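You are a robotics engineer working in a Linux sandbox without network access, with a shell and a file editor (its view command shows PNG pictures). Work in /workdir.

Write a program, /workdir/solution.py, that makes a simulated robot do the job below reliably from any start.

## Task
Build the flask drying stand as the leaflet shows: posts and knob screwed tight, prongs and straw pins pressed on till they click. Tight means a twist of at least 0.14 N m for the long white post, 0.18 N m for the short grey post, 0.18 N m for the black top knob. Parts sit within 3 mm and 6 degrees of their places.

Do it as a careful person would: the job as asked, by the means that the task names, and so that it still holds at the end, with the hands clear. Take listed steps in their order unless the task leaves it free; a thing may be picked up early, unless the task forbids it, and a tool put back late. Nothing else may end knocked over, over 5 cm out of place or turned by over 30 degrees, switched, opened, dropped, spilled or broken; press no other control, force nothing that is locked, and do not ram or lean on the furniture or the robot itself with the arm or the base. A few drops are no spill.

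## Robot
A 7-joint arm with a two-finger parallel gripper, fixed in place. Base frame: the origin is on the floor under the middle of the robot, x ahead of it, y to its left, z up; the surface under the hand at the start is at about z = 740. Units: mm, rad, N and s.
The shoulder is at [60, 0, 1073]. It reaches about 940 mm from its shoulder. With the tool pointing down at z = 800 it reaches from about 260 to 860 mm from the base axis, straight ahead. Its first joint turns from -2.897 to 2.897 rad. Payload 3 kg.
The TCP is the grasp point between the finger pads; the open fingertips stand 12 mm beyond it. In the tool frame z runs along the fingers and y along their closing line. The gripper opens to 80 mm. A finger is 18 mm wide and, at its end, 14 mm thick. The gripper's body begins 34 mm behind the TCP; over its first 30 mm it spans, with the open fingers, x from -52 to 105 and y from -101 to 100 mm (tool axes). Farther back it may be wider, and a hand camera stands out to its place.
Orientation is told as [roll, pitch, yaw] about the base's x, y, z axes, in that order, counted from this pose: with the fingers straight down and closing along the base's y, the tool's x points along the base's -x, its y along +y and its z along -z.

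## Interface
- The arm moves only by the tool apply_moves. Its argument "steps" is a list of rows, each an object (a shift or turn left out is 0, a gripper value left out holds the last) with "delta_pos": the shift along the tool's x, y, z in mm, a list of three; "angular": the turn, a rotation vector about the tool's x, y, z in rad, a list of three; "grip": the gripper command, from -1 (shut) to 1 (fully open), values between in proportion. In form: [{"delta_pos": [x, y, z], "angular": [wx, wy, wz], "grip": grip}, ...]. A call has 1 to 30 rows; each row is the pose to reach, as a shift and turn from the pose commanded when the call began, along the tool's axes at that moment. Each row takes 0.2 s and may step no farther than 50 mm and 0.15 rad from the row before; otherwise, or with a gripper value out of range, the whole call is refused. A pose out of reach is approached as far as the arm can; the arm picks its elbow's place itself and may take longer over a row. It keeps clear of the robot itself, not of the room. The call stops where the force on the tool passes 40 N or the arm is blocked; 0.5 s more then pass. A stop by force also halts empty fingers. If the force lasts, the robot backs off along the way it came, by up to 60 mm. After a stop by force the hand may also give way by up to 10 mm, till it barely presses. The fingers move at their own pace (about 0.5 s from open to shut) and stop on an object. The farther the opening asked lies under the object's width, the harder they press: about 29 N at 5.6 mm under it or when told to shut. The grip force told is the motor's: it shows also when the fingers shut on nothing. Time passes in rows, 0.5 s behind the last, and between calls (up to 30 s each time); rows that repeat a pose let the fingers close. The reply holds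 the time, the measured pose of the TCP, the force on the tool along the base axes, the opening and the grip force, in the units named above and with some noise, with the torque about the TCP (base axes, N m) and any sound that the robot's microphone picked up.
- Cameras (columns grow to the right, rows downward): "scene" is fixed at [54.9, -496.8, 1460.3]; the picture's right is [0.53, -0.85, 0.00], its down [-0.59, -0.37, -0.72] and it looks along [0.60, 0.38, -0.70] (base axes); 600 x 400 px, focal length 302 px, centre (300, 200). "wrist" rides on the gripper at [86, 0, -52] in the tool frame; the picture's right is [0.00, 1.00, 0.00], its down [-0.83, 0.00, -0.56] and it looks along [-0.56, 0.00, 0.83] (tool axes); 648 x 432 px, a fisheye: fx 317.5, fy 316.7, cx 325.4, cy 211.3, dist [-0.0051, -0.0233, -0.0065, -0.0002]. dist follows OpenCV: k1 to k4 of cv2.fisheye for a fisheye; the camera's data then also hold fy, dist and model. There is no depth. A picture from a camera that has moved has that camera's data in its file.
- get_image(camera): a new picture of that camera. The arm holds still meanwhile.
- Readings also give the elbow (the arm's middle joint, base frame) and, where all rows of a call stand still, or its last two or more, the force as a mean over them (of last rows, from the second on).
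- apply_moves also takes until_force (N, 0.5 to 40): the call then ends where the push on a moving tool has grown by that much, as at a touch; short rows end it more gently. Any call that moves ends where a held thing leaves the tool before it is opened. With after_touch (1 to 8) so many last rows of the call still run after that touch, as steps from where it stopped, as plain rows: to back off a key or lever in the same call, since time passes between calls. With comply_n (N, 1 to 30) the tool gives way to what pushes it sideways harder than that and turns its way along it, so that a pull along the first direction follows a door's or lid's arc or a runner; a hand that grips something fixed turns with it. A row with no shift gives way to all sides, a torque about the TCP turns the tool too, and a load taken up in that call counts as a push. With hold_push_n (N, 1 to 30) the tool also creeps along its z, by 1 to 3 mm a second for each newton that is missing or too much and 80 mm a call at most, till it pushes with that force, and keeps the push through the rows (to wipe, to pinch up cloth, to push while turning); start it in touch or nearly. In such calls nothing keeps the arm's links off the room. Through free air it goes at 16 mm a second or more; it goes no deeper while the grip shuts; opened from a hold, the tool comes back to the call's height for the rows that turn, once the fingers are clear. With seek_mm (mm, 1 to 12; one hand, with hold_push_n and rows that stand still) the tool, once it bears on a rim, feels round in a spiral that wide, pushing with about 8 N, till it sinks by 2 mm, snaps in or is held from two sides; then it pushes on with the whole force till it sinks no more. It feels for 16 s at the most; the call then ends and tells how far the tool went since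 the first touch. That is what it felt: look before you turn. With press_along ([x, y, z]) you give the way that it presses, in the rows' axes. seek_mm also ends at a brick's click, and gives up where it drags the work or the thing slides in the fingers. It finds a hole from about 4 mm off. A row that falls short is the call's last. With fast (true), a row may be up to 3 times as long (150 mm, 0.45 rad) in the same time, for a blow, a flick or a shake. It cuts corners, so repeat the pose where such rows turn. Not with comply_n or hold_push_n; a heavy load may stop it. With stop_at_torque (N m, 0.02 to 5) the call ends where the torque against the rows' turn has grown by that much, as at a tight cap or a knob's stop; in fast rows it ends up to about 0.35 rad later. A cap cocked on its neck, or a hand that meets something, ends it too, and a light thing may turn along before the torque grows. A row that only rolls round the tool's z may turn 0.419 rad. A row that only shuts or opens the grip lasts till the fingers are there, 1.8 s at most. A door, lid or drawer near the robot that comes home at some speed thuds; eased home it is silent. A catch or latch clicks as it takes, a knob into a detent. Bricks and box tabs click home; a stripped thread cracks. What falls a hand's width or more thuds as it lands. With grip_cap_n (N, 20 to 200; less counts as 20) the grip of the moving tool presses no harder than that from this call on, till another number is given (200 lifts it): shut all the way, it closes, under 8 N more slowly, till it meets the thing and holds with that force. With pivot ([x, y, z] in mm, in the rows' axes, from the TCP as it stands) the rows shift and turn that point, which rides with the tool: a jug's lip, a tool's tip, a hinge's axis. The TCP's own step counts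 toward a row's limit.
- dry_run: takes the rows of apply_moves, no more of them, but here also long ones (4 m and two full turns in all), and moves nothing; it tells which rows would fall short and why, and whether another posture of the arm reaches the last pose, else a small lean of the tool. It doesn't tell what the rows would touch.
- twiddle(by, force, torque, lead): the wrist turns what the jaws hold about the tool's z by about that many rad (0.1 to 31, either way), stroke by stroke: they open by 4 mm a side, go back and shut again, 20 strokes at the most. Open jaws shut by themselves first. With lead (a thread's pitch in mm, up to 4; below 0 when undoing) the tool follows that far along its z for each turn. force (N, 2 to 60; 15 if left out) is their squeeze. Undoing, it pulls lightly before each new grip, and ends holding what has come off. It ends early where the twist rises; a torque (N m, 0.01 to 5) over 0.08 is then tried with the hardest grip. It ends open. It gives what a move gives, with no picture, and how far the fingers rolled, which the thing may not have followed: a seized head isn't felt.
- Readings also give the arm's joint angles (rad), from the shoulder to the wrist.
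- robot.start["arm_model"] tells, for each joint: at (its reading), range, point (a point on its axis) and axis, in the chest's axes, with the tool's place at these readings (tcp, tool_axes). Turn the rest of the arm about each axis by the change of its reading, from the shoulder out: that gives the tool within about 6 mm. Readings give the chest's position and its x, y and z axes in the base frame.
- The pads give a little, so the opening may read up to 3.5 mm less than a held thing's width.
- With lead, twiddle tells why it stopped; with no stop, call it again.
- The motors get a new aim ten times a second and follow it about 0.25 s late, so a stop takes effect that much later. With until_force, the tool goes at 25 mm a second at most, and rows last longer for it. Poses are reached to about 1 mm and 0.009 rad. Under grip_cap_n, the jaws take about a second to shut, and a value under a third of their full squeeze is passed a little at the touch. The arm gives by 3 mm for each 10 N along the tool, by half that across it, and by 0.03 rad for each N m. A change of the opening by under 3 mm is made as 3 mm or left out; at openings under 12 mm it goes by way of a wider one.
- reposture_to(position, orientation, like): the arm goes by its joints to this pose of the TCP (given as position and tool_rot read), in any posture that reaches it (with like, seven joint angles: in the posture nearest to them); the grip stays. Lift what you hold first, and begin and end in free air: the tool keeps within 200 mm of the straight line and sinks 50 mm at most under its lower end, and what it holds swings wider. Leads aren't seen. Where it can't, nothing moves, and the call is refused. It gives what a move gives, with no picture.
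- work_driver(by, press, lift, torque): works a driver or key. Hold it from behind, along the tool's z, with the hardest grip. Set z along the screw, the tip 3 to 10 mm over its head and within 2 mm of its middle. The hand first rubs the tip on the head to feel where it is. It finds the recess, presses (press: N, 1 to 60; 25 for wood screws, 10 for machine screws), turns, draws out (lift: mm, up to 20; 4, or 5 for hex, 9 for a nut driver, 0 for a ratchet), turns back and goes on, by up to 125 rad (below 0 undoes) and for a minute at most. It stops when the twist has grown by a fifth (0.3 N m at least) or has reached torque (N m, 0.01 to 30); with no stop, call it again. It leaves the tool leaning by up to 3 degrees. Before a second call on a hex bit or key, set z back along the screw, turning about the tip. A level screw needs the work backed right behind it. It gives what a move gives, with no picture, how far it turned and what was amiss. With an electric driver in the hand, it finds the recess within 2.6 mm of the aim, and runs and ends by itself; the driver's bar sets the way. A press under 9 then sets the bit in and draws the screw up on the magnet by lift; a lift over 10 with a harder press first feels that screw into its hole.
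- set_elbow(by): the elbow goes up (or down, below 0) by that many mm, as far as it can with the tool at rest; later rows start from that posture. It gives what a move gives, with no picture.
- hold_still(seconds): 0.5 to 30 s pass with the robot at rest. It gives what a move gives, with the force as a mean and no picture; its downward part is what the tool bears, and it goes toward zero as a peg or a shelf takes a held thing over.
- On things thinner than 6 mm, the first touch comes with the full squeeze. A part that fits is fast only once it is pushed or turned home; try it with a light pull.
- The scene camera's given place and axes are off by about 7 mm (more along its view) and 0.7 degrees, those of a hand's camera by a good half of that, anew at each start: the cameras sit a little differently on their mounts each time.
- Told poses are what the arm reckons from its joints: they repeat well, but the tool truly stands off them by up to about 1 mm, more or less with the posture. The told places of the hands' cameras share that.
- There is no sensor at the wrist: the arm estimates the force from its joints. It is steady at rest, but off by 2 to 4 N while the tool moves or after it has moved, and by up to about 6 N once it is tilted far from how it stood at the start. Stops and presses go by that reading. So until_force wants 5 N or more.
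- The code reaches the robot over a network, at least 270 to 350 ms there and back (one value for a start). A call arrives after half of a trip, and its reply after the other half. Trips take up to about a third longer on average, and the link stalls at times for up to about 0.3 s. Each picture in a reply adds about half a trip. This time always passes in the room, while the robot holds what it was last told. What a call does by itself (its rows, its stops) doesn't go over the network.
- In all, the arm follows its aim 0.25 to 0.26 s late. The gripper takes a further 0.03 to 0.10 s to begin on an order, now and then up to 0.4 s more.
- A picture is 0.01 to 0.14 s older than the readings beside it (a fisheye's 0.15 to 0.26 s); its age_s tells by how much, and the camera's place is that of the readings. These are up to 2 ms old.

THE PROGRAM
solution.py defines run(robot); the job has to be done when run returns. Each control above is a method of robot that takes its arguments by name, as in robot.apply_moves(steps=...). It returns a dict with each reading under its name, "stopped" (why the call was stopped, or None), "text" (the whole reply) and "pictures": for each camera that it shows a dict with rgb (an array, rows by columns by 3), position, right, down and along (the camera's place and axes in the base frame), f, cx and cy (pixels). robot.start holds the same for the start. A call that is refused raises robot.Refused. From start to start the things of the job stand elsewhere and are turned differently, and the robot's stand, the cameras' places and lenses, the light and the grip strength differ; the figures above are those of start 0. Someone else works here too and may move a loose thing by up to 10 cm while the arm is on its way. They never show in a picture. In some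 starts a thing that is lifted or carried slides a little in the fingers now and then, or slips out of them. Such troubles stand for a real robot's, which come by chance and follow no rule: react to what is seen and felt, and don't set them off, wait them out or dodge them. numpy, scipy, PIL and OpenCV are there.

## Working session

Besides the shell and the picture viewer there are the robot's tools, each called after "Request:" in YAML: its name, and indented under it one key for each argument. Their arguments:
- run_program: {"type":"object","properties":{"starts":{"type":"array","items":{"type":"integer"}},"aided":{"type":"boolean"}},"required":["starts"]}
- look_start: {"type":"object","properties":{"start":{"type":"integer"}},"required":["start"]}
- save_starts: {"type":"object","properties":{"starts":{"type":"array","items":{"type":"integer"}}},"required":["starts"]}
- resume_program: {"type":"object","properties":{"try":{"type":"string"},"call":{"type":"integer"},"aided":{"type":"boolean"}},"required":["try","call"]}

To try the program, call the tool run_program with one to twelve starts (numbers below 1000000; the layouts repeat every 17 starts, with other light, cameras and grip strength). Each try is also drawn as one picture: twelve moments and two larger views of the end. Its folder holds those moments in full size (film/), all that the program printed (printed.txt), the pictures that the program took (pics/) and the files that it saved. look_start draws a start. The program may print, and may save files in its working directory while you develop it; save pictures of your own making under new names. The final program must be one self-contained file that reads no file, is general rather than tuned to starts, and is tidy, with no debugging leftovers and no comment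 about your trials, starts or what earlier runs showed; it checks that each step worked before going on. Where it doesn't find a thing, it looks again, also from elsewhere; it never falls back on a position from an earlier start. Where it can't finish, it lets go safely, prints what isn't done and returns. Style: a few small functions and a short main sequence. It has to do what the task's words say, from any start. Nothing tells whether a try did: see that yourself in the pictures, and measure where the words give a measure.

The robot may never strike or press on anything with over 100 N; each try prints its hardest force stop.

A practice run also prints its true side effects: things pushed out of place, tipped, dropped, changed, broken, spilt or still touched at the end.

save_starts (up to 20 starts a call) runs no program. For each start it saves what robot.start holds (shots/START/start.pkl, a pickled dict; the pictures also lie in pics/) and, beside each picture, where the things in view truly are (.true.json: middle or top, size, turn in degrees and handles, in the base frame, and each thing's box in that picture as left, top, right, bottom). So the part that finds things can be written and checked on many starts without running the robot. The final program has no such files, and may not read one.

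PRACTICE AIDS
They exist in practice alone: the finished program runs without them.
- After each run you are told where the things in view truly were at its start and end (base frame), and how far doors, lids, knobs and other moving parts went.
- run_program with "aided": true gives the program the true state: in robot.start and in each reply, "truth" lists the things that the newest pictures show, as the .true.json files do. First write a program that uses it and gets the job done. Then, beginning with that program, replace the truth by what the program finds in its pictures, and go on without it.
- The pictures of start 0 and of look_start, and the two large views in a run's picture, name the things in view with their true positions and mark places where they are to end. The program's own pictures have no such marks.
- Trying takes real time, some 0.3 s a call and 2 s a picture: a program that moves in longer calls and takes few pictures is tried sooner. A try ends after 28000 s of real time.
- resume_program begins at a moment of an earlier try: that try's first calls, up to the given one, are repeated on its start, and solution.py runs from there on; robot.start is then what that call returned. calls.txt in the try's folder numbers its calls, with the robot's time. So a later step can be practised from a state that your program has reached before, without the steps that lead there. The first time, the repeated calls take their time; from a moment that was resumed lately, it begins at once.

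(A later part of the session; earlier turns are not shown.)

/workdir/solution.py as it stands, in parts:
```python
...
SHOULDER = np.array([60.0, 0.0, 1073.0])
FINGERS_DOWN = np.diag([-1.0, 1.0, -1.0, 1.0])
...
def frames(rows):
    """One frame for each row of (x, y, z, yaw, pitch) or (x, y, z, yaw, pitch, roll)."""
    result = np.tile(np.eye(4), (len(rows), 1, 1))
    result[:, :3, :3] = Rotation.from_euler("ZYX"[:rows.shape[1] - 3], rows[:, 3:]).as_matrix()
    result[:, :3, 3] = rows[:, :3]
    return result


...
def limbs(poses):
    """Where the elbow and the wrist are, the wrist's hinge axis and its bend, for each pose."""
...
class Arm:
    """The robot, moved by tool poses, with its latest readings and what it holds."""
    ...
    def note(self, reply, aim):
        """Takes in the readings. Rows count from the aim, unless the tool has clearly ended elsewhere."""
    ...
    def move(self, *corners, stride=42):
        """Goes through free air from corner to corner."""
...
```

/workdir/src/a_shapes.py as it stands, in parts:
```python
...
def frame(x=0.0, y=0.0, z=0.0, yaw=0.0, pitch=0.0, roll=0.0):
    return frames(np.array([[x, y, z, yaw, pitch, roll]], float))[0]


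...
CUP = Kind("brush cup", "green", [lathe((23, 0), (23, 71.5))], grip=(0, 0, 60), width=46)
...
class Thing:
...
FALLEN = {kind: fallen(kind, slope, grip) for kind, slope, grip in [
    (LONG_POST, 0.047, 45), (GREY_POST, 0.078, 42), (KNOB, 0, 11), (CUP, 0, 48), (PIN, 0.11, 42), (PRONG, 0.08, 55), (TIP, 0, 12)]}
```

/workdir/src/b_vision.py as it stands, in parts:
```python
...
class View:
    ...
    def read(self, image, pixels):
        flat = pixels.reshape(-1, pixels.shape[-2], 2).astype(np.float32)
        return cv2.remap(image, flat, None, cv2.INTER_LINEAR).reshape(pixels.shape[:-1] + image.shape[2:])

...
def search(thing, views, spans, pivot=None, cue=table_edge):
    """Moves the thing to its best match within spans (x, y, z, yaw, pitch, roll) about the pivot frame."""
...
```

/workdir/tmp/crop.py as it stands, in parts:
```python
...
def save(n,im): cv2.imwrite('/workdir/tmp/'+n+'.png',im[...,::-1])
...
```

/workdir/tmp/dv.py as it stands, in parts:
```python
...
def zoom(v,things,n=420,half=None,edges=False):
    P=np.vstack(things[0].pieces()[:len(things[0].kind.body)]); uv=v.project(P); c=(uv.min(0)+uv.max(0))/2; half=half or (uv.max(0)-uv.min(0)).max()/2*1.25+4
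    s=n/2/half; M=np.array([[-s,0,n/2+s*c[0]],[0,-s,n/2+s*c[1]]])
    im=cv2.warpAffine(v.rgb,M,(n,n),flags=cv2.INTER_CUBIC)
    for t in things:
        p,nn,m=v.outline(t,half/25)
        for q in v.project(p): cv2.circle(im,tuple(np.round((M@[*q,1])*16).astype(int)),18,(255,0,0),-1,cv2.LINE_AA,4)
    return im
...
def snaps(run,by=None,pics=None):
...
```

```bash
cd /workdir && tmp/lg 025_start20 "carry_out (6" 150 | grep -v "pic$" | cut -c1-220
```

```text
[ 341 p 58 t 679.8] > carry_out (6, 'brush cup')
[ 341 p 58 t 679.8] > fetch 
[ 341 p 58 t 679.8] > pick_up ('brush cup', ([823.34, 303.9 , 740. ]), (-0.45, 0), ([823.34, 303.9 , 800. , 1.08, -0.45]), ([675.47, -20.96, 838. , -0.03, -0.45]), 8)
[ 342 p 58 t 683.9] apply 1 [ 766. -21.4 1019.8] [ 0. -0. 2.45] F [-1. -1. -0.] Tz 0.06 w 64.1 j [ 0.75 -0.46 1.24 -2.23] 
[ 343 p 58 t 688.6] apply 19 [824.4 303.3 919.9] [ 0. -0.45 1.07] F [-1. -1. 2.] Tz 0.18 w 64.1 j [ 0.58 -0.22 0.73 -0.7 ] 
[ 344 p 59 t 688.6] < target [823.45 303.86 740. ] 0.0
[ 345 p 59 t 691.2] apply 5 [823.5 303.7 845.1] [ 0. -0.45 1.07] F [-1. -2. 2.] Tz 0.12 w 64.1 j [ 0.55 -0.24 0.63 -0.73] 
[ 346 p 60 t 691.2] < target [823.58 303.6 740. ] 0.0
[ 347 p 60 t 693.5] apply 4 [823.6 302.8 812.2] [ 0. -0.45 1.07] F [-1. -1. 2.] Tz 0.22 w 64.1 j [ 0.53 -0.24 0.6 -0.74] 
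[ 348 p 60 t 694.8] apply 2 [823.5 302.8 800.5] [ 0. -0.45 1.07] F [-2. -1. 2.] Tz 0.08 w 64.1 j [ 0.53 -0.24 0.59 -0.75] 
[ 349 p 60 t 696.6] apply 1 [823.5 302.8 800.6] [ 0. -0.45 1.07] F [-2. -1. 2.] Tz 0.09 w 45.5 j [ 0.53 -0.24 0.59 -0.75] 
[ 350 p 60 t 698.1] apply 3 [823.3 303.2 815. ] [ 0. -0.45 1.07] F [-1. -1. 1.] Tz -0.05 w 45.5 j [ 0.53 -0.24 0.6 -0.74] 
[ 350 p 60 t 698.1] < fetch -0.034037640724702084 [25.47 -0. 54.58]
[ 350 p 60 t 698.1] > line_up 
[ 351 p 60 t 700.2] apply 20 [ 823.2 303.4 1007.8] [ 0. -0.45 1.07] F [-1. -0. 2.] Tz 0.26 w 0.0 j [ 0.59 -0.17 0.87 -0.69] stopped in row 5: the held thing left the tool; the commanded pose
[ 351 p 60 t 700.2] ! line_up the brush cup slipped out of the fingers
[ 351 p 60 t 700.2] ! carry_out the brush cup slipped out of the fingers
[ 351 p 60 t 700.2] > recover 
[ 352 p 60 t 701.6] apply 1 [ 823.4 303.3 1008.2] [-0. -0.45 1.07] F [-1. -0. 2.] Tz 0.22 w 18.0 j [ 0.59 -0.17 0.86 -0.69] 
[ 353 p 60 t 703.3] apply 4 [ 823.1 303.3 1063.3] [-0. -0.45 1.07] F [-0. -1. 1.] Tz 0.11 w 18.0 j [ 0.6 -0.16 0.98 -0.68] 
[ 353 p 60 t 703.3] > take_stock 
[ 354 p 60 t 704.7] apply 2 [ 823.1 303.2 1063.3] [-0. -0.45 1.07] F [-0. -1. 1.] Tz 0.12 w 18.0 j [ 0.6 -0.16 0.98 -0.68] 
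[ 355 p 60 t 706.1] apply 1 [ 823.1 303.1 1063.3] [-0. -0.45 1.07] F [-0. -1. 1.] Tz 0.11 w 79.7 j [ 0.6 -0.16 0.98 -0.68] 
[ 356 p 60 t 709.5] apply 12 [ 499.7 329.8 1080.6] [-0. 0.3 -0. ] F [-0. -2. -0.] Tz -0.02 w 79.7 j [0.47 0.1 1.42 0.6 ] 
[ 358 p 61 t 712.8] apply 9 [ 519.6 -0.3 1080.7] [0. 0.3 0. ] F [ 0. -0. 0.] Tz 0.06 w 79.7 j [ 0.15 0.01 1.43 -0.01] 
[ 360 p 62 t 716.0] apply 9 [ 499.4 -330.4 1080.1] [ 0. 0.3 -0. ] F [-1. -0. 1.] Tz 0.03 w 79.7 j [-0.16 -0.14 1.43 -0.56] 
[ 362 p 63 t 718.7] apply 5 [ 660. -329.9 1080.1] [0. 0. 0.] F [ 2. -2. 0.] Tz 0.12 w 79.7 j [-0.04 0.02 1.27 -0.51] 
[ 364 p 64 t 722.0] apply 9 [ 680. -0. 1080.] [0. 0. 0.] F [ 1. -2. -0.] Tz 0.05 w 79.7 j [ 0.13 -0.03 1.17 0.02] 
[ 366 p 65 t 725.5] apply 9 [ 659.5 329.3 1080.4] [ 0. 0. -0.] F [-0. -2. 2.] Tz 0.09 w 79.7 j [ 0.29 -0.13 1.27 0.58] 
[ 367 p 66 t 725.5] < base [725.71 -20.9 740. ] -0.0032047754728996764 leaflet [899.63 -44.29 740. ] mount [-2.69 1.89 -7.63 -0. -0. -0.01] [0. 0. 0.37]
[ 367 p 66 t 725.5] < prong tip [576.51 316.38 740. ] 0.0
[ 367 p 66 t 725.5] < prong tip [675.66 393.34 740. ] 0.0
[ 367 p 66 t 725.5] < prong tip [ 535.74 -224.43 740. ] 0.0
[ 367 p 66 t 725.5] < prong tip [ 670.9 -416.3 740. ] 0.0
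[ 367 p 66 t 725.5] < straw pin [ 648.91 -283.4 740. ] 0.0
[ 367 p 66 t 725.5] < straw pin [762.29 256.56 740. ] 0.0
[ 367 p 66 t 725.5] < flask prong [ 616.19 -360.49 740. ] 0.0
[ 367 p 66 t 725.5] < flask prong [656.95 258.18 740. ] 0.0
[ 367 p 66 t 725.5] < flask prong [ 732.5 -223.04 740. ] 0.0
[ 367 p 66 t 725.5] < flask prong [635.44 469.23 740. ] 0.0
[ 367 p 66 t 725.5] < brush cup LYING [884.03 286.29 740. ] 2.86
[ 367 p 66 t 725.5] > stand_up 
[ 367 p 66 t 725.5] ! stand_up the brush cup cannot be reached
[ 367 p 66 t 725.5] > recover 
[ 368 p 66 t 757.0] apply 1 [ 659.6 329.3 1080.9] [ 0. 0. -0.] F [-0. -2. 2.] Tz 0.09 w 79.7 j [ 0.29 -0.13 1.27 0.57] 
[ 369 p 66 t 758.7] apply 4 [ 659.4 329.7 1136.3] [ 0. 0. -0.] F [-1. -1. -1.] Tz 0.0 w 79.7 j [ 0.29 -0.12 1.41 0.57] 
[ 369 p 66 t 758.7] > take_stock 
[ 370 p 66 t 760.0] apply 2 [ 659.5 329.5 1136.3] [ 0. 0. -0.] F [-1. -1. -1.] Tz 0.0 w 79.7 j [ 0.29 -0.12 1.41 0.57] 
[ 371 p 66 t 761.0] apply 1 [ 659.5 329.5 1136.3] [ 0. 0. -0.] F [-1. -1. -1.] Tz 0.0 w 79.7 j [ 0.29 -0.12 1.41 0.57] 
[ 372 p 66 t 763.1] apply 6 [ 499.4 329.9 1080.4] [-0. 0.3 -0. ] F [-0. -2. -0.] Tz 0.11 w 79.7 j [0.35 0.11 1.42 0.58] 
[ 374 p 67 t 766.4] apply 9 [ 519.6 -0.1 1080.2] [0. 0.3 0. ] F [ 1. -0. 0.] Tz -0.03 w 79.7 j [ 0.04 0.01 1.42 -0. ] 
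[ 376 p 68 t 769.7] apply 9 [ 499.4 -330.9 1079.7] [0. 0.3 0. ] F [ 1. -1. -2.] Tz 0.09 w 79.7 j [-0.26 -0.13 1.42 -0.57] 
[ 378 p 69 t 772.1] apply 5 [ 660. -329.8 1079.9] [-0. 0. -0.] F [ 0. -2. -1.] Tz 0.09 w 79.7 j [-0.15 0.07 1.26 -0.54] 
[ 380 p 70 t 776.1] apply 9 [ 679.6 -1. 1080.4] [-0. 0. -0.] F [-1. -2. -1.] Tz 0.08 w 79.7 j [ 0.02 -0.01 1.16 0.01] 
[ 382 p 71 t 779.4] apply 9 [ 659.6 330.6 1080.4] [0. 0. 0.] F [-0. 0. -0.] Tz 0.03 w 79.7 j [ 0.21 -0.09 1.26 0.55] 
[ 383 p 72 t 779.4] < base [725.77 -21.09 740. ] -0.002479572525626377 leaflet [899.63 -44.29 740. ] mount [-2.69 1.89 -7.63 -0. -0. -0.01] [0. 0. 0.37]
[ 383 p 72 t 779.4] < prong tip [576.51 316.16 740. ] 0.0
[ 383 p 72 t 779.4] < prong tip [ 671. -416.63 740. ] 0.0
[ 383 p 72 t 779.4] < prong tip [ 535.72 -224.58 740. ] 0.0
[ 383 p 72 t 779.4] < prong tip [675.67 393.1 740. ] 0.0
[ 383 p 72 t 779.4] < straw pin [ 648.97 -283.46 740. ] 0.0
[ 383 p 72 t 779.4] < straw pin [762.32 256.12 740. ] 0.0
[ 383 p 72 t 779.4] < flask prong [ 616.28 -360.69 740. ] 0.0
[ 383 p 72 t 779.4] < flask prong [ 732.46 -223.28 740. ] 0.0
[ 383 p 72 t 779.4] < flask prong [657.04 257.92 740. ] 0.0
[ 383 p 72 t 779.4] < flask prong [635.67 469.17 740. ] 0.0
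[ 383 p 72 t 779.4] < brush cup LYING [883.87 286.1 740. ] -0.28
[ 383 p 72 t 779.4] > stand_up 
[ 383 p 72 t 779.4] > pick_up ('straw pin', ([762.32, 256.12, 740. ]), (0, 0), ([762.32, 256.12, 825. , 0.52, 0. ]), ([528. , 220. , 825. , 0.44, 0. ]), 25)
[ 384 p 72 t 811.4] apply 1 [ 659.7 330.1 1080.6] [0. 0. 0.] F [-0. -0. -0.] Tz 0.02 w 21.6 j [ 0.21 -0.09 1.26 0.55] 
[ 385 p 72 t 814.9] apply 13 [762.5 256.1 945.7] [ 0. -0. 0.52] F [-1. -1. 0.] Tz 0.15 w 21.6 j [ 0.21 -0.16 1.13 -0.1 ] 
[ 386 p 73 t 814.9] < target [762.58 256.23 740. ] 0.0
[ 387 p 73 t 817.6] apply 5 [762.5 256.3 870.6] [ 0. -0. 0.52] F [-1. -3. 0.] Tz 0.2 w 21.6 j [ 0.19 -0.17 1. -0.09] 
[ 388 p 74 t 817.6] < target [762.19 255.78 740. ] 0.0
[ 389 p 74 t 820.0] apply 4 [762. 256. 837.2] [0. 0. 0.52] F [-1. -2. 0.] Tz 0.31 w 21.6 j [ 0.19 -0.18 0.95 -0.09] 
[ 390 p 74 t 821.3] apply 2 [762.1 255.9 825.6] [ 0. -0. 0.52] F [-1. -2. 1.] Tz 0.28 w 21.6 j [ 0.18 -0.18 0.94 -0.09] 
[ 391 p 74 t 822.5] apply 1 [762. 255.9 825.3] [ 0. -0. 0.52] F [-1. -2. 1.] Tz 0.28 w 2.9 j [ 0.18 -0.18 0.94 -0.09] 
[ 392 p 74 t 824.0] apply 3 [762.2 256.3 840.5] [0. 0. 0.52] F [-1. -1. -0.] Tz -0.05 w 2.9 j [ 0.19 -0.18 0.96 -0.09] 
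[ 392 p 74 t 824.0] > set_aside 
[ 393 p 74 t 828.2] apply 16 [527.5 220.2 855.5] [ 0. -0. 0.44] F [-0. -3. -1.] Tz 0.22 w 2.9 j [ 0.23 -0.13 0.52 0.09] 
[ 394 p 75 t 828.2] > see_held 
[ 394 p 75 t 828.2] < see_held True [ 0.13 -0.49 84.97]
[ 395 p 75 t 830.3] apply 3 [527.7 219.9 840.8] [ 0. -0. 0.44] F [-1. -2. 1.] Tz 0.29 w 2.9 j [ 0.22 -0.14 0.49 0.1 ] 
[ 396 p 75 t 833.5] apply 11 {'until_force': 10} [528.2 220.1 825.6] [0. 0. 0.44] F [-0. -0. 2.] Tz 0.22 w 2.9 j [ 0.21 -0.16 0.46 0.11] 
[ 397 p 75 t 834.7] apply 1 [528.2 220.1 824.5] [ 0. -0. 0.44] F [-0. -1. 0.] Tz 0.22 w 22.0 j [ 0.21 -0.16 0.46 0.11] 
[ 398 p 75 t 836.5] apply 4 [528. 219.7 854.7] [ 0. -0. 0.44] F [-2. -1. 0.] Tz -0.04 w 22.0 j [ 0.23 -0.13 0.52 0.09] 
[ 398 p 75 t 836.5] > pick_up ('flask prong', ([657.04, 257.92, 740. ]), (0, 0), ([657.04, 257.92, 858. , 0.41, 0. ]), ([456. , 148. , 858. , 0.36, 0. ]), 25)
[ 399 p 75 t 838.3] apply 1 [528.1 219.8 854.7] [ 0. -0. 0.44] F [-2. -2. 0.] Tz -0.04 w 29.9 j [ 0.23 -0.13 0.52 0.09] 
[ 400 p 75 t 841.5] apply 11 [656.9 257.6 977.9] [-0. -0. 0.41] F [ 0. -2. 0.] Tz 0.09 w 29.9 j [ 0.24 -0.11 0.97 0.07] 
[ 401 p 76 t 841.5] < target [657.04 258.58 740. ] 0.0
[ 402 p 76 t 844.1] apply 5 [657. 258.9 902.9] [-0. -0. 0.41] F [-1. -1. 1.] Tz 0.28 w 29.9 j [ 0.25 -0.17 0.83 0.11] 
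[ 403 p 77 t 844.1] < target [656.71 258.34 740. ] 0.0
[ 404 p 77 t 846.5] apply 4 [656.3 258.3 869.6] [-0. -0. 0.41] F [ 1. -1. 2.] Tz 0.24 w 29.9 j [ 0.24 -0.19 0.77 0.12] 
[ 405 p 77 t 847.8] apply 2 [656.5 258.4 858.1] [-0. -0. 0.41] F [ 0. -1. 1.] Tz 0.23 w 29.9 j [ 0.23 -0.19 0.75 0.12] 
[ 406 p 77 t 849.0] apply 1 [656.4 258.4 858.3] [-0. -0. 0.41] F [ 0. -1. 1.] Tz 0.23 w 11.2 j [ 0.23 -0.19 0.75 0.12] 
[ 407 p 77 t 850.5] apply 3 [656.5 258.7 873.1] [-0. -0. 0.41] F [-0. -1. -1.] Tz -0.01 w 11.2 j [ 0.24 -0.18 0.77 0.12] 
[ 407 p 77 t 850.5] > set_aside 
[ 408 p 77 t 854.5] apply 15 [455.2 147.7 888.1] [0. 0. 0.36] F [-1. -2. 0.] Tz 0.15 w 11.2 j [ 0.27 0.01 0.51 -0.01] 
[ 409 p 78 t 854.5] > see_held 
[ 409 p 78 t 854.5] < see_held True [ 0.3 -0.15 117.98]
[ 410 p 78 t 856.7] apply 3 [455.5 148.3 873.4] [-0. -0. 0.36] F [-0. -3. -1.] Tz 0.17 w 11.2 j [ 0.27 -0.02 0.46 0.02] 
[ 411 p 78 t 859.9] apply 11 {'until_force': 10} [455.6 148.2 858.6] [-0. -0. 0.36] F [-0. -2. 3.] Tz 0.21 w 11.2 j [ 0.26 -0.05 0.41 0.04] 
[ 412 p 78 t 861.1] apply 1 [455.5 148.2 857.8] [-0. -0. 0.36] F [ 0. -2. 0.] Tz 0.24 w 30.2 j [ 0.26 -0.05 0.41 0.04] 
[ 413 p 78 t 862.8] apply 4 [455.3 148.1 886.7] [-0. -0.01 0.36] F [ 0. -1. 1.] Tz -0.01 w 30.2 j [0.27 0.01 0.5 0. ] 
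[ 413 p 78 t 862.8] > pick_up ('brush cup', ([883.87, 286.1 , 740. ]), (0.6, 0), ([872.09, 289.46, 765.99, 2.86, 0.6 ]), ([495.26, 427.42, 765.99, 3.92, 0.6 ]), 25)
[ 414 p 78 t 864.4] apply 1 [455.3 148. 886.5] [-0. -0. 0.36] F [ 0. -1. 1.] Tz -0.02 w 64.3 j [0.27 0.01 0.5 0. ] 
[ 415 p 78 t 869.9] apply 22 [872.3 289.7 886.9] [0. 0.6 2.87] F [-3. -1. 2.] Tz 0.41 w 64.3 j [ 0.28 -0.9 0.74 -1.99] 
[ 416 p 78 t 871.4] apply 3 [872.2 289.7 886.7] [0. 0.6 2.86] F [-3. -1. 2.] Tz 0.45 w 64.3 j [ 0.28 -0.9 0.74 -1.99] 
[ 417 p 79 t 871.4] < target [883.85 286.4 740. ] -0.286
[ 418 p 79 t 874.0] apply 5 [871.9 290.2 811.5] [0. 0.6 2.85] F [-2. 0. 1.] Tz 0.38 w 64.3 j [ 0.24 -0.92 0.7 -1.95] 
[ 419 p 80 t 874.0] < target [883.81 286.31 740. ] -0.285
[ 420 p 80 t 876.3] apply 4 [871.9 289.7 778.3] [0. 0.6 2.85] F [-1. 0. 1.] Tz 0.4 w 64.3 j [ 0.23 -0.91 0.68 -1.96] 
[ 421 p 80 t 877.7] apply 2 [872. 289.4 766.3] [0. 0.6 2.85] F [-2. 0. 1.] Tz 0.3 w 64.3 j [ 0.23 -0.9 0.69 -1.97] 
[ 422 p 80 t 879.4] apply 1 [872. 289.3 766. ] [0. 0.6 2.85] F [-2. 0. 2.] Tz 0.29 w 44.6 j [ 0.23 -0.9 0.69 -1.97] 
[ 423 p 80 t 881.0] apply 3 [872. 289.4 781. ] [0. 0.6 2.85] F [-3. -2. 1.] Tz 0.44 w 44.6 j [ 0.23 -0.91 0.68 -1.96] 
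[ 423 p 80 t 881.0] > set_aside 
[ 424 p 80 t 885.7] apply 18 [495. 427.3 796.4] [-0. 0.6 -2.37] F [-1. -1. 1.] Tz 0.27 w 44.6 j [ 0.44 -2.17 0.14 -1.31] 
[ 425 p 81 t 885.7] > see_held 
[ 425 p 81 t 885.7] < see_held True [-4.6 -0.04 27.86]
[ 426 p 81 t 887.9] apply 3 [495.6 427.5 781. ] [-0. 0.6 -2.37] F [-0. -1. 2.] Tz 0.34 w 44.6 j [ 0.46 -2.21 0.16 -1.28] 
[ 427 p 81 t 890.9] apply 11 {'until_force': 10} [495.1 427.8 766.7] [-0. 0.6 -2.37] F [ 0. -1. 8.] Tz 0.44 w 44.6 j [ 0.47 -2.25 0.18 -1.26] 
[ 428 p 81 t 892.6] apply 1 [494.9 427.7 766.7] [-0. 0.6 -2.37] F [ 0. -0. 3.] Tz 0.42 w 63.7 j [ 0.47 -2.25 0.18 -1.26] 
[ 429 p 81 t 894.3] apply 4 [494.7 428.6 795.2] [-0. 0.6 -2.37] F [-1. -1. 2.] Tz 0.05 w 63.7 j [ 0.44 -2.17 0.14 -1.31] 
[ 429 p 81 t 894.3] > take_stock 
[ 430 p 81 t 896.9] apply 8 [ 494.9 427.5 1060.1] [-0. 0.6 -2.37] F [-0. -2. 2.] Tz 0.28 w 63.7 j [ 1.31 -0.15 0.21 -3.03] 
[ 431 p 81 t 898.1] apply 1 [ 495. 427.4 1060.1] [-0. 0.6 -2.37] F [-0. -2. 2.] Tz 0.29 w 79.7 j [ 1.31 -0.15 0.21 -3.03] 
[ 432 p 81 t 903.4] apply 22 [ 498.7 359.1 1074.1] [-0. 0.39 1.14] F [-1. -2. -0.] Tz 0.08 w 79.7 j [ 0.87 -0.4 1.64 -0.19] 
[ 433 p 81 t 906.3] apply 10 [ 499.9 329.6 1080.8] [-0. 0.3 0. ] F [-0. -2. 0.] Tz -0.01 w 79.7 j [0.73 0.04 1.42 0.63] 
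```

```bash
cd /workdir && cat > tmp/t36.py <<'E'
import re,glob,sys
for f in sorted(glob.glob('/workdir/runs/02[25]_*/log.txt')):
    L=open(f).read().split('\n'); name=''; out=[]
    for i,l in enumerate(L):
        if '> carry_out' in l:
            if out: print(f.split('/')[3][:11],name[:12],' '.join(out))
            name=l.split("'")[1]; out=[]
        if 'stop_at_torque' in l:
            tz=lambda s:float(re.search(r'Tz (\S+)',s).group(1)); w=lambda s:float(re.search(r' w (\S+)',s).group(1))
            m=re.search(r'stopped in row (\d+)',l)
            if 'Tz' not in L[i+1]: continue
            if w(L[i+1])>w(l)+5: out.append(f"{'r'+m.group(1) if m else ''}({tz(l)-tz(L[i+1]):.2f})")
            else: out.append(f"{'r'+m.group(1) if m else ''}[{tz(l)-tz(L[i+2]):.2f},{tz(L[i+1])-tz(L[i+2]):.2f}]")
E
python tmp/t36.py; grep -n "stop_at_torque" runs/025_start24/log.txt | sed -n 7,9p | cut -c150-500
```

```text
022_start10 long white p (-0.03) (0.01) (-0.04) (0.05) r2(0.20) r3[0.18,0.03]
022_start10 short grey p (-0.04) (0.03) (0.03) (-0.09) r3(0.06) r3[0.23,0.50]
022_start10 top knob (0.09) (0.04) (-0.05) (-0.02) (0.04) (-0.02) (-0.05) (0.06) r3(0.12) r3[0.14,0.28]
022_start11 long white p (-0.03) (-0.06) (-0.19) (0.11) r2(-0.05) r3[-0.04,0.25]
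022_start11 short grey p (-0.05) (-0.09) (0.13) (0.01) r3(-0.01) r3[0.16,0.21]
022_start11 top knob (-0.05) (-0.07) (-0.06) (-0.01) (0.00) (-0.14) (0.03) (-0.10) r3(0.13) r3[0.02,0.64]
022_start13 long white p (0.01) (-0.07) (-0.01) (0.10) r2(0.02) r2[-0.17,0.14]
022_start13 short grey p (0.02) (-0.11) (-0.11) r6(0.04) (0.03) r6(0.12) r2[0.04,0.25]
022_start13 top knob (-0.03) (-0.02) (0.00) r3(0.05) (0.00) (-0.04) (0.05) (0.00) r6(0.05) (-0.10) r11(0.04) r2[0.14,0.25]
022_start14 long white p (-0.08) (0.06) (0.04) (0.15) r2(0.05) r3[0.14,0.25]
022_start14 short grey p (-0.03) (0.03) (-0.03) (-0.01) r3(0.04) r2[0.12,0.21]
022_start14 top knob (0.03) (0.07) (0.07) (0.04) (-0.02) (0.03) (0.01) (0.01) r2(0.14) r3[-0.09,0.30]
022_start16 long white p (-0.01) (0.02) (0.01) (0.11) r3(0.15) r2[0.10,0.21]
022_start16 short grey p (0.05) (-0.08) (-0.02) (-0.06) r4(0.03) r3[0.07,0.17]
022_start16 top knob (-0.02) (-0.01) (-0.01) (0.09) (0.01) (-0.02) (0.00) (-0.02) r3(0.02) r2[-0.15,0.01]
022_start9 long white p (0.01) (0.09) (-0.02) (0.06) r2(0.01) r2[-0.10,0.07]
022_start9 short grey p (0.00) (-0.02) (-0.08) (0.03) r3(-0.03) r3[-0.11,0.20]
022_start9 top knob (0.08) (0.04) (0.00) (-0.02) (0.07) (0.04) (-0.02) (0.10) r2(0.08) r2[-0.03,0.23]
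025_start18 long white p r10(0.03) (-0.01) (-0.04) (-0.02) r12(0.07) r2[-0.05,0.38]
025_start18 short grey p (-0.01) (0.00) (0.03) (0.12) r3(0.12) r3[-0.03,0.20]
025_start18 top knob (0.08) (0.02) (-0.01) (0.01) (-0.02) (-0.02) (0.00) (-0.06) r3(0.07) r3[0.00,0.26]
025_start19 long white p (0.05) r11(0.03) (0.02) (0.00) r12(0.07) r3[-0.04,0.24]
025_start19 short grey p (-0.03) (-0.07) (-0.02) (0.03) r3(0.05) r3[0.07,0.05]
025_start19 top knob (0.01) (0.02) (-0.03) (-0.02) (-0.02) (0.01) (0.11) (-0.02) r2(0.14) r3[-0.02,0.33]
025_start20 long white p (0.00) (0.03) (0.02) (0.11) r3(0.05) r3[0.03,0.23]
025_start20 short grey p (-0.04) (-0.05) (-0.03) (-0.04) r3(0.02) r3[0.09,0.17]
025_start20 top knob (0.07) (-0.01) (-0.05) (0.03) (0.08) (-0.03) (-0.04) (-0.03) r2(0.01) r3[0.17,0.50]
025_start21 long white p (-0.03) (-0.05) (-0.02) (0.17) r2(0.16) r3[0.02,0.26]
025_start21 short grey p (0.04) (0.01) (0.02) (0.03) r3(0.11) r3[0.01,0.08]
025_start21 top knob (0.05) (0.01) (-0.04) (-0.02) (0.12) (0.04) (-0.03) (-0.01) r3(0.06) r3[0.21,0.33]
025_start23 long white p (-0.04) (-0.05) (0.03) r12(-0.07) r2[0.04,0.18]
025_start23 short grey p (-0.03) (0.02) (-0.06) (0.08) r3(0.01) r3[0.03,0.19]
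025_start23 top knob (0.00) (0.03) (-0.03) (0.03) (-0.09) (-0.04) (-0.02) r4(0.02) (0.08) r7(0.02) r2[0.22,0.26]
025_start24 long white p (-0.01) (-0.06) (0.06) (0.25) r2(-0.01) r3[-0.11,0.38]
025_start24 short grey p r3(0.02) r4[-0.12,0.02]
025_start25 long white p (-0.10) (-0.08) r3(0.03) r5[0.16,-0.03]
025_start25 short grey p (-0.07) (-0.03) (0.04) r3(0.03) (0.01) (0.03) r12(-0.22) r2[0.32,0.17]
025_start25 top knob (-0.03) (-0.01) (0.03) (-0.02) r7(0.02) (0.03) r4(0.01) (-0.08) (0.02) r7(0.01) (0.02) r12(0.09) r3[0.32,0.50]
025_start26 long white p (-0.03) (0.03) r7(0.04) (0.07) (-0.09) r4(-0.15) r2[0.29,0.13]
025_start26 short grey p r4(0.02) (0.01) (-0.11) (-0.06) (-0.10) r8(0.08) r5[-0.15,0.28]
025_start26 top knob (0.00) (-0.03) (0.10) (0.03) (-0.10) (0.00) (0.10) (0.03) r3(0.13) r2[-0.07,0.01]
025_start27 long white p (0.00) (0.09) (-0.04) (0.24) r2(-0.02) r2[0.21,0.31]
025_start27 short grey p (-0.04) (-0.05) (-0.05) (0.04) r3(0.07) r2[0.11,0.17]
025_start27 top knob (-0.04) (-0.02) (0.00) (-0.02) (-0.01) (-0.02) (0.02) (0.01) r2(0.05) r2[-0.07,0.39]
025_start28 long white p (0.00) r5(0.02) (-0.02) (-0.01) (-0.01) r4(-0.14) r2[-0.01,0.18]
025_start28 short grey p (-0.08) (-0.03) (-0.05) (0.08) r3(0.17) r3[-0.01,0.12]
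025_start28 top knob (0.03) (-0.03) (-0.03) (-0.02) (-0.06) (0.00) (0.02) (0.03) r2(0.12) r3[0.08,0.05]
.07 -2.24] stopped in row 3: the torque grew by the amount asked; the commanded pose is now the measured one 
 1.07 -2.52] stopped in row 4: the torque grew by the amount asked; the commanded pose is now the measured one 
```

```bash
cd /workdir && tmp/lg 025_start20 "carry_out (6" 260 | tail -n +152 | grep -v "pic$" | grep -v "< \(flask\|prong\|straw\)" | cut -c1-260
```

```text
[ 435 p 82 t 909.7] apply 9 [ 519.7 0.3 1080.3] [-0. 0.3 0. ] F [-0. -1. -1.] Tz 0.22 w 79.7 j [ 0.39 0.03 1.43 -0.03] 
[ 437 p 83 t 913.7] apply 9 [ 499.5 -328.9 1080.1] [-0. 0.3 0. ] F [ 0. -0. -2.] Tz 0.12 w 79.7 j [ 0.19 -0.19 1.43 -0.52] 
[ 439 p 84 t 916.9] apply 5 [ 660. -330.7 1079.9] [0. 0. 0.] F [-2. -3. 0.] Tz 0.02 w 79.7 j [ 0.22 -0.1 1.26 -0.45] 
[ 441 p 85 t 920.4] apply 9 [ 679.1 -0.3 1080.4] [0. 0. 0.] F [-1. -2. -0.] Tz 0.08 w 79.7 j [ 0.37 -0.09 1.17 0.06] 
[ 443 p 86 t 923.9] apply 9 [ 660. 329.8 1080.2] [0. 0. 0.] F [-1. -0. 0.] Tz 0.03 w 79.7 j [ 0.54 -0.25 1.28 0.64] 
[ 444 p 87 t 923.9] < base [725.78 -21.1 740. ] -0.003053213077579405 leaflet [899.63 -44.29 740. ] mount [-2.69 1.89 -7.63 -0. -0. -0.01] [0. 0. 0.37]
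[ 444 p 87 t 923.9] < brush cup LYING [504.1 435.86 740. ] -2.36
[ 444 p 87 t 923.9] > stand_up 
[ 444 p 87 t 923.9] > pick_up ('brush cup', ([504.1 , 435.86, 740. ]), (0, 0), ([512.76, 444.52, 763. , 3.93, 0. ]), ([447.76, 426.93, 763. , 0.83, 0. ]), 25)
[ 445 p 87 t 955.8] apply 1 [ 660. 329.5 1080.3] [0. 0. 0.] F [-0. -0. 0.] Tz 0.03 w 63.7 j [ 0.54 -0.25 1.28 0.64] 
[ 446 p 87 t 961.0] apply 22 [ 564.6 403.5 1080.2] [0. 0. 2.54] F [-1. -2. -2.] Tz 0.05 w 63.7 j [ 1.03 -0.44 1.27 -1.59] 
[ 447 p 87 t 965.5] apply 18 [512.1 444.2 883.6] [ 0. 0. -2.36] F [ 0. -1. 2.] Tz 0.17 w 63.7 j [ 1.03 -0.86 1. -2.64] 
[ 448 p 87 t 967.5] set_e 0 {'by': 100} [512.4 444.2 883.8] [ 0. 0. -2.36] F [ 0. -1. 1.] Tz -0.01 w 63.7 j [ 0.4 -0.28 0.78 -2.97] 
[ 449 p 88 t 967.5] < target [504.34 436.46 740. ] -2.358
[ 450 p 88 t 970.1] apply 5 [512.8 444.6 808.7] [ 0. 0. -2.36] F [ 0. -0. -1.] Tz 0.07 w 63.7 j [ 0.35 -0.36 0.66 -2.92] 
[ 451 p 89 t 970.1] < target [504.27 436.86 740. ] -2.358
[ 452 p 89 t 972.6] apply 4 [512.4 444.9 775.4] [ 0. 0. -2.36] F [-1. -1. -1.] Tz 0.16 w 63.7 j [ 0.33 -0.39 0.62 -2.9 ] 
[ 453 p 89 t 974.1] apply 3 [512.7 445.4 763.4] [ 0. 0. -2.36] F [-1. -1. -0.] Tz 0.25 w 63.7 j [ 0.32 -0.41 0.6 -2.89] 
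[ 454 p 89 t 975.8] apply 1 [512.8 445.3 763.4] [ 0. 0. -2.36] F [-2. -1. -0.] Tz 0.24 w 44.5 j [ 0.32 -0.41 0.6 -2.89] 
[ 455 p 89 t 977.3] apply 3 [512.9 445.1 777.9] [ 0. 0. -2.36] F [-1. -1. -1.] Tz 0.03 w 44.5 j [ 0.32 -0.38 0.62 -2.91] 
[ 455 p 89 t 977.3] > set_aside 
[ 456 p 89 t 982.8] apply 22 [461.4 430.7 825.9] [ 0. -0. 1.48] F [-0. -0. -1.] Tz 0.09 w 44.5 j [-0.09 0.08 0.57 -0.72] 
[ 457 p 89 t 985.3] apply 8 [447.8 426.5 793.3] [ 0. -0. 0.84] F [-2. -2. 1.] Tz 0.35 w 44.5 j [-0.17 0.19 0.49 -0.14] 
[ 458 p 90 t 985.3] > see_held 
[ 458 p 90 t 985.3] < see_held True [-13.23 -0.49 23.03]
[ 459 p 90 t 987.4] apply 3 [445.9 426.1 778.6] [ 0. -0. 0.84] F [-1. -2. -0.] Tz 0.31 w 44.5 j [-0.19 0.23 0.47 -0.16] 
[ 460 p 90 t 990.5] apply 11 {'until_force': 10} [446.6 425.7 763.6] [0. 0. 0.84] F [-1. -1. 2.] Tz 0.26 w 44.5 j [-0.17 0.24 0.45 -0.17] 
[ 461 p 90 t 991.8] apply 1 [446.4 425.7 762.6] [0. 0. 0.84] F [-1. -1. 0.] Tz 0.27 w 63.5 j [-0.17 0.24 0.45 -0.17] 
[ 462 p 90 t 993.5] apply 4 [445.8 425.3 792.3] [ 0. -0. 0.84] F [-2. -1. 0.] Tz 0.09 w 63.5 j [-0.19 0.21 0.49 -0.15] 
[ 462 p 90 t 993.5] > take_stock 
[ 463 p 90 t 996.1] apply 8 [ 445. 424.6 1060.4] [ 0. -0. 0.84] F [-2. -2. -0.] Tz 0.1 w 63.5 j [-0.23 0.02 1.06 -0.02] 
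[ 464 p 90 t 997.4] apply 1 [ 444.9 424.8 1060.2] [ 0. -0. 0.84] F [-2. -2. -0.] Tz 0.1 w 79.6 j [-0.23 0.02 1.06 -0.02] 
[ 465 p 90 t 999.9] apply 8 [ 500.4 329.6 1079.5] [ 0. 0.3 -0. ] F [ 1. -1. 0.] Tz 0.05 w 79.6 j [-0.35 0.21 1.44 0.5 ] 
[ 467 p 91 t1003.1] apply 9 [ 520.4 -0.5 1080. ] [0. 0.3 0. ] F [-1. -1. -3.] Tz 0.03 w 79.6 j [-0.69 -0.06 1.43 0.05] 
[ 469 p 92 t1006.7] apply 9 [ 500.1 -330.7 1080.2] [0. 0.3 0. ] F [-0. -2. 0.] Tz -0.08 w 79.6 j [-1.01 0.04 1.42 -0.7 ] 
[ 471 p 93 t1009.2] apply 5 [ 660.2 -330. 1079.2] [0. 0. 0.] F [-2. -0. 0.] Tz 0.04 w 79.6 j [-0.8 0.41 1.31 -0.73] 
[ 473 p 94 t1012.4] apply 9 [ 680.4 0.1 1081.5] [ 0. -0. 0.] F [ 0. -1. 1.] Tz 0.05 w 79.6 j [-0.77 0.21 1.18 -0.14] 
[ 475 p 95 t1015.8] apply 9 [ 660.3 330. 1080.5] [ 0. -0. 0.] F [-0. -1. -2.] Tz 0.05 w 79.6 j [-0.61 0.29 1.28 0.34] 
[ 476 p 96 t1015.8] < base [725.84 -21.4 740. ] -0.0020166414613070464 leaflet [899.63 -44.29 740. ] mount [-2.69 1.89 -7.63 -0. -0. -0.01] [0. 0. 0.37]
[ 476 p 96 t1015.8] < brush cup LYING [453.38 438.4 740. ] 0.82
[ 476 p 96 t1015.8] > stand_up 
[ 476 p 96 t1015.8] > pick_up ('brush cup', ([453.38, 438.4 , 740. ]), (-0.5, 0), ([445.06, 429.41, 765.85, 0.82, -0.5 ]), ([861.53, 290.58, 788. , 3.66, 1.07]), 7)
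[ 477 p 96 t1047.7] apply 1 [ 660.3 329.6 1080.5] [ 0. -0. 0.] F [-0. -1. -1.] Tz 0.05 w 63.5 j [-0.61 0.29 1.28 0.34] 
[ 478 p 96 t1052.0] apply 17 [445.7 428.8 886.1] [ 0. -0.5 0.82] F [-2. -1. 2.] Tz 0.18 w 63.5 j [-0.02 0.57 -0.1 -0.46] 
[ 479 p 97 t1052.0] < target [453.05 438.27 740. ] 0.815
[ 480 p 97 t1054.5] apply 5 [444.8 429.4 811.1] [ 0. -0.5 0.81] F [-1. -1. 2.] Tz 0.26 w 63.5 j [ 0.19 0.53 -0.27 -0.46] 
[ 481 p 98 t1054.5] < target [452.84 438.24 740. ] 0.818
[ 482 p 98 t1056.8] apply 4 [445. 428.8 777.9] [ 0. -0.5 0.81] F [-0. -1. 1.] Tz 0.26 w 63.5 j [ 0.23 0.48 -0.34 -0.45] 
[ 483 p 98 t1058.0] apply 2 [445.2 429.2 766. ] [ 0. -0.5 0.81] F [-1. -1. 3.] Tz 0.32 w 63.5 j [ 0.23 0.47 -0.36 -0.45] 
[ 484 p 98 t1059.8] apply 1 [445. 428.9 766.2] [ 0. -0.5 0.82] F [-1. -1. 3.] Tz 0.21 w 44.6 j [ 0.24 0.46 -0.36 -0.45] 
[ 485 p 98 t1061.3] apply 3 [444.8 428.7 780.5] [ 0. -0.5 0.82] F [-2. -2. 1.] Tz 0.09 w 44.6 j [ 0.23 0.47 -0.34 -0.45] 
[ 485 p 98 t1061.3] > set_aside 
[ 486 p 98 t1066.9] apply 22 [745.3 329.8 868. ] [-0. 0.63 2.86] F [-3. -3. 2.] Tz 0.49 w 44.6 j [-0.25 -0.72 0.41 -1.71] 
[ 487 p 98 t1070.0] apply 11 [862.2 290.1 818.1] [-0.01 1.07 -2.62] F [-3. -1. 2.] Tz 0.4 w 44.6 j [-0.54 -1.01 -0.48 -1.77] 
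[ 488 p 99 t1070.0] > see_held 
[ 488 p 99 t1070.0] < see_held True [-38.91 -0.05 26.38]
[ 489 p 99 t1071.9] apply 3 [864.1 291.2 817.2] [-0. 1.08 -2.62] F [-3. -1. 2.] Tz 0.35 w 44.6 j [-0.5 -1.06 -0.46 -1.76] stopped in row 3: the arm was blocked (forearm on something outside)
[ 489 p 99 t1071.9] ! set_aside the arm met something on its way
[ 489 p 99 t1071.9] ! stand_up the arm met something on its way
[ 489 p 99 t1071.9] > recover 
[ 490 p 99 t1073.5] apply 4 [862.4 291. 873.3] [ 0.01 1.09 -2.62] F [-3. -0. 2.] Tz 0.25 w 44.6 j [-0.59 -0.95 -0.53 -1.82] 
[ 490 p 99 t1073.5] > set_aside 
[ 491 p 99 t1077.0] apply 7 [862.9 290.7 826.9] [ 0.01 1.08 -2.61] F [-4. -0. 2.] Tz 0.27 w 44.6 j [-0.49 -0.93 -0.49 -1.92] stopped in row 7: the arm was blocked; the commanded pose is now 
[ 491 p 99 t1077.0] ! set_aside the arm met something on its way
[ 491 p 99 t1077.0] ! recover the arm met something on its way
[ 491 p 99 t1077.0] > recover 
[ 492 p 99 t1078.7] apply 4 [862.6 292.1 880.4] [ 0.01 1.08 -2.61] F [-4. 0. 2.] Tz 0.12 w 44.6 j [-0.48 -1.07 -0.5 -1.82] 
[ 492 p 99 t1078.7] > set_aside 
[ 493 p 99 t1082.2] apply 7 [860.8 290.5 822. ] [ 0.01 1.07 -2.61] F [-3. -0. 3.] Tz 0.27 w 44.6 j [-0.47 -0.98 -0.48 -1.88] 
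[ 494 p100 t1082.2] > see_held 
[ 494 p100 t1082.2] < see_held True [-38.91 -0.39 26.39]
```

View /workdir/runs/025_start20/film.png

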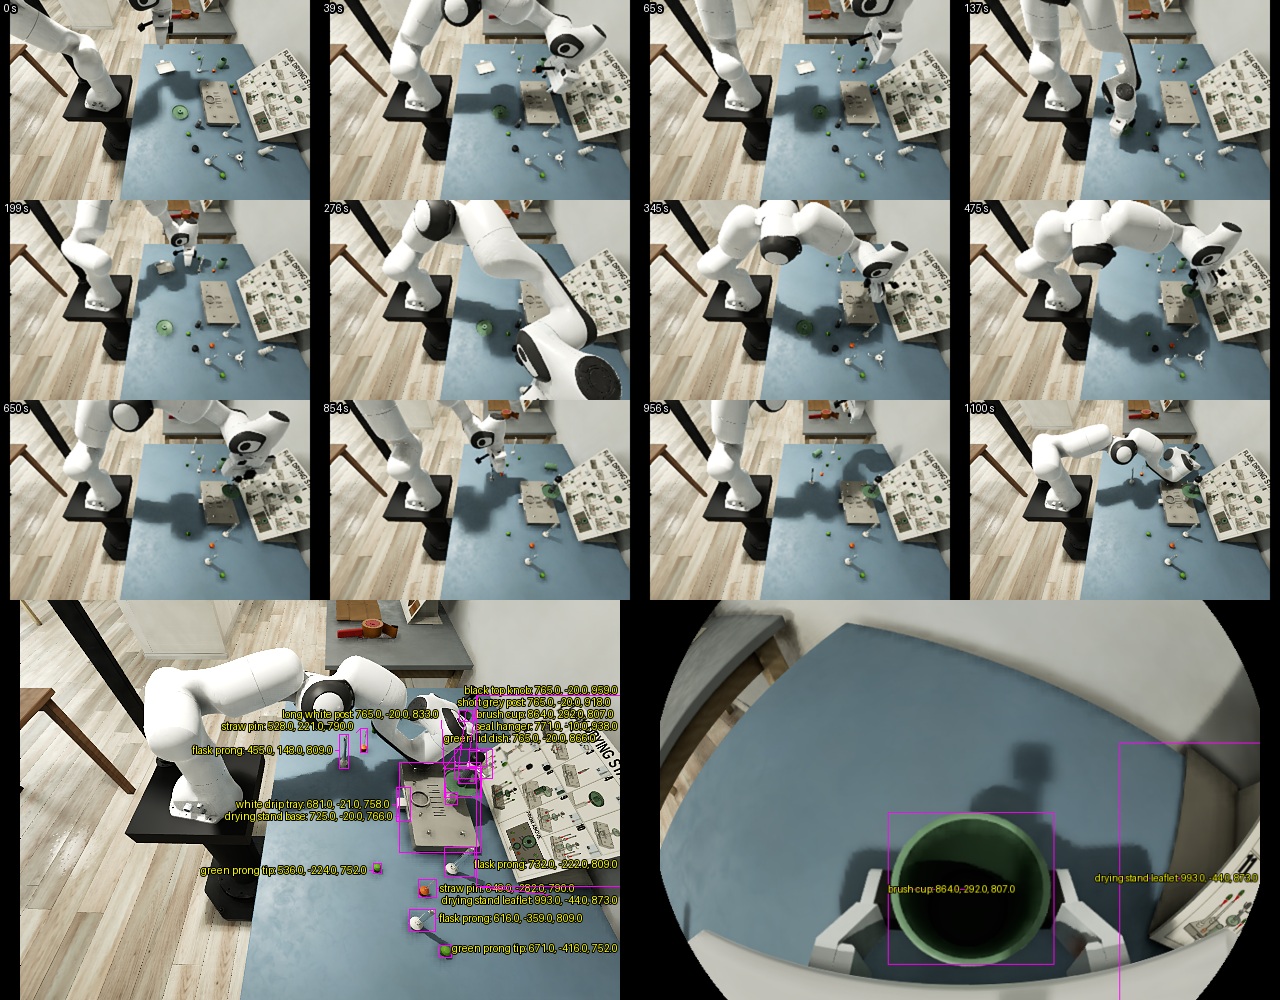

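```bash
cd /workdir && cat tmp/crop.py && cat > tmp/t37.py <<'E'
from dv import *
ims=[]
for s in snaps('025_start20',pics=[66,79,80,88,89,97,98,99]):
    v=s['view']; t=[x for x in s['loose'] if x.kind.name=='brush cup'] 
    if s['held']: t=[Thing(s['held'].kind,s['tool']@s['held'].frame)]
    if s['pic']==66: t=[Thing(FALLEN[CUP],frame(884,286,740,2.86))]
    ims.append(zoom(v,t,300))
save('a',np.vstack([np.hstack(ims[:4]),np.hstack(ims[4:])]))
E
cd tmp && python t37.py
```

```text
import sys; sys.path.insert(0,'/workdir')
from lib0 import *
def virt(pic,t,half=60,n=360):
    # upright pinhole view aimed at t, +-half mm at t
    o=np.asarray(pic['position']); t=np.asarray(t,float); d=t-o; d/=np.linalg.norm(d)
    r=np.cross(d,[0,0,1.]); r/=np.linalg.norm(r); dn=np.cross(d,r)
    g=(np.arange(n)-(n-1)/2)*2*half/n
    P=t+g[None,:,None]*r+g[:,None,None]*dn
    uv=project(pic,P).astype(np.float32)
    return cv2.remap(pic['rgb'],uv[...,0],uv[...,1],cv2.INTER_CUBIC)
def grid(L,c):
    L=list(L)
    while len(L)%c: L.append(L[0]*0)
    return np.vstack([np.hstack(L[i:i+c]) for i in range(0,len(L),c)])
def save(n,im): cv2.imwrite('/workdir/tmp/'+n+'.png',im[...,::-1])
def ortho(pic,c,z,hx,hy,res,yaw=0):
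    # rows: +x at top ; columns: +y at left
    u=np.arange(hx,-hx-1e-6,-res); v=np.arange(hy,-hy-1e-6,-res)
    U,V=np.meshgrid(u,v,indexing='ij'); cs,sn=np.cos(yaw),np.sin(yaw)
    P=np.stack([c[0]+cs*U-sn*V,c[1]+sn*U+cs*V,np.full_like(U,z)],-1)
    uv=project(pic,P).astype(np.float32)
    return cv2.remap(pic['rgb'],uv[...,0],uv[...,1],cv2.INTER_CUBIC)
```

View /workdir/tmp/a.png

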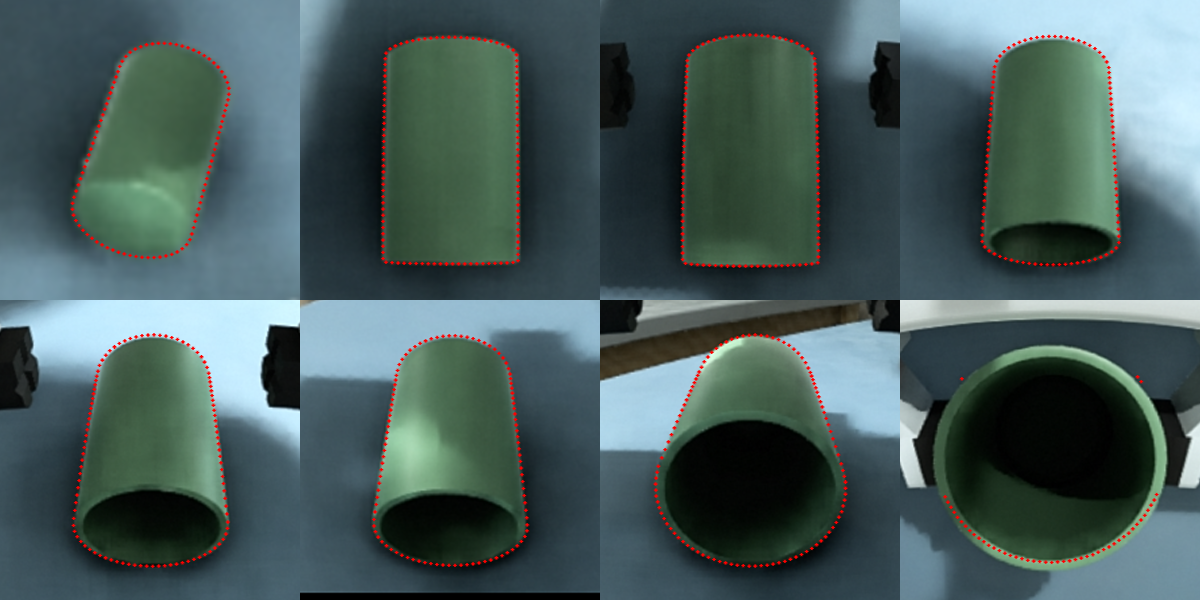

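```bash
cd /workdir && cat tmp/x_elbow.py | head -40; tail -3 runs/025_start19/calls.txt; cat > tmp/x_lean.py <<'E'

def _run(robot):
    arm = Arm(robot)
    def dry(poses):
        moves = np.linalg.inv(arm.aim) @ frames(np.array(poses, float)) @ FINGERS_DOWN
        rows = np.c_[moves[:, :3, 3], Rotation.from_matrix(moves[:, :3, :3]).as_rotvec()]
        return robot._r.dry_run(steps=[{"delta_pos": list(map(float, r[:3])), "angular": list(map(float, r[3:]))} for r in rows])
    az = -0.6
    for radius in (380, 480, 580):
        for d in (-1.5, -1.0, -0.5, 0, 0.5, 1.0, 1.57, 2.1):
            xy = SHOULDER[:2] + radius * np.array([np.cos(az), np.sin(az)])
            try:
                arm.move(np.r_[xy, 1000, az + d, 0])
                arm.move(np.r_[xy, 950, az + d, 1.07])
                arm.move(np.r_[xy, 850, az + d, 1.07])
                j1 = np.array(arm.reply['joint angles'])
                arm.move(np.r_[xy, 775, az + d, 1.07], stride=12)
                e, w, _, b = limbs(arm.pose[None])
                print(radius, d, 'ok', np.array(arm.reply['joint angles']), 'elbow', np.array(arm.reply['elbow']).round(), 'model', e[0].round(), w[0].round(), b, 'F', np.array(arm.reply['force']))
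            except Trouble as t:
                print(radius, d, t, arm.pose, np.array(arm.reply['joint angles']), arm.reply['stopped'], arm.reply['text'][-200:])
            try:
                arm.move(np.r_[xy, 950, arm.pose[3:]], np.r_[xy, 1000, az + d, 0], np.r_[xy, 1000, az, 0])
                arm.note(robot.set_elbow(by=100), arm.aim)
            except Trouble as t:
                print('back', t)
E
cat src/[a-z]_*.py tmp/x_lean.py > solution.py
```

```text
def run(robot):
    r=robot.start; print(r['position'],r['joint angles'],r['elbow'])
    for by in (100,300,300):
        r=robot.set_elbow(by=by); print(r['time'],r['position'],r['tool_rot'],r['joint angles'],r['elbow'],r['stopped'],r['text'][:300])
558 1033.7 s apply_moves
559 1035.3 s apply_moves
560 1038.0 s apply_moves
```

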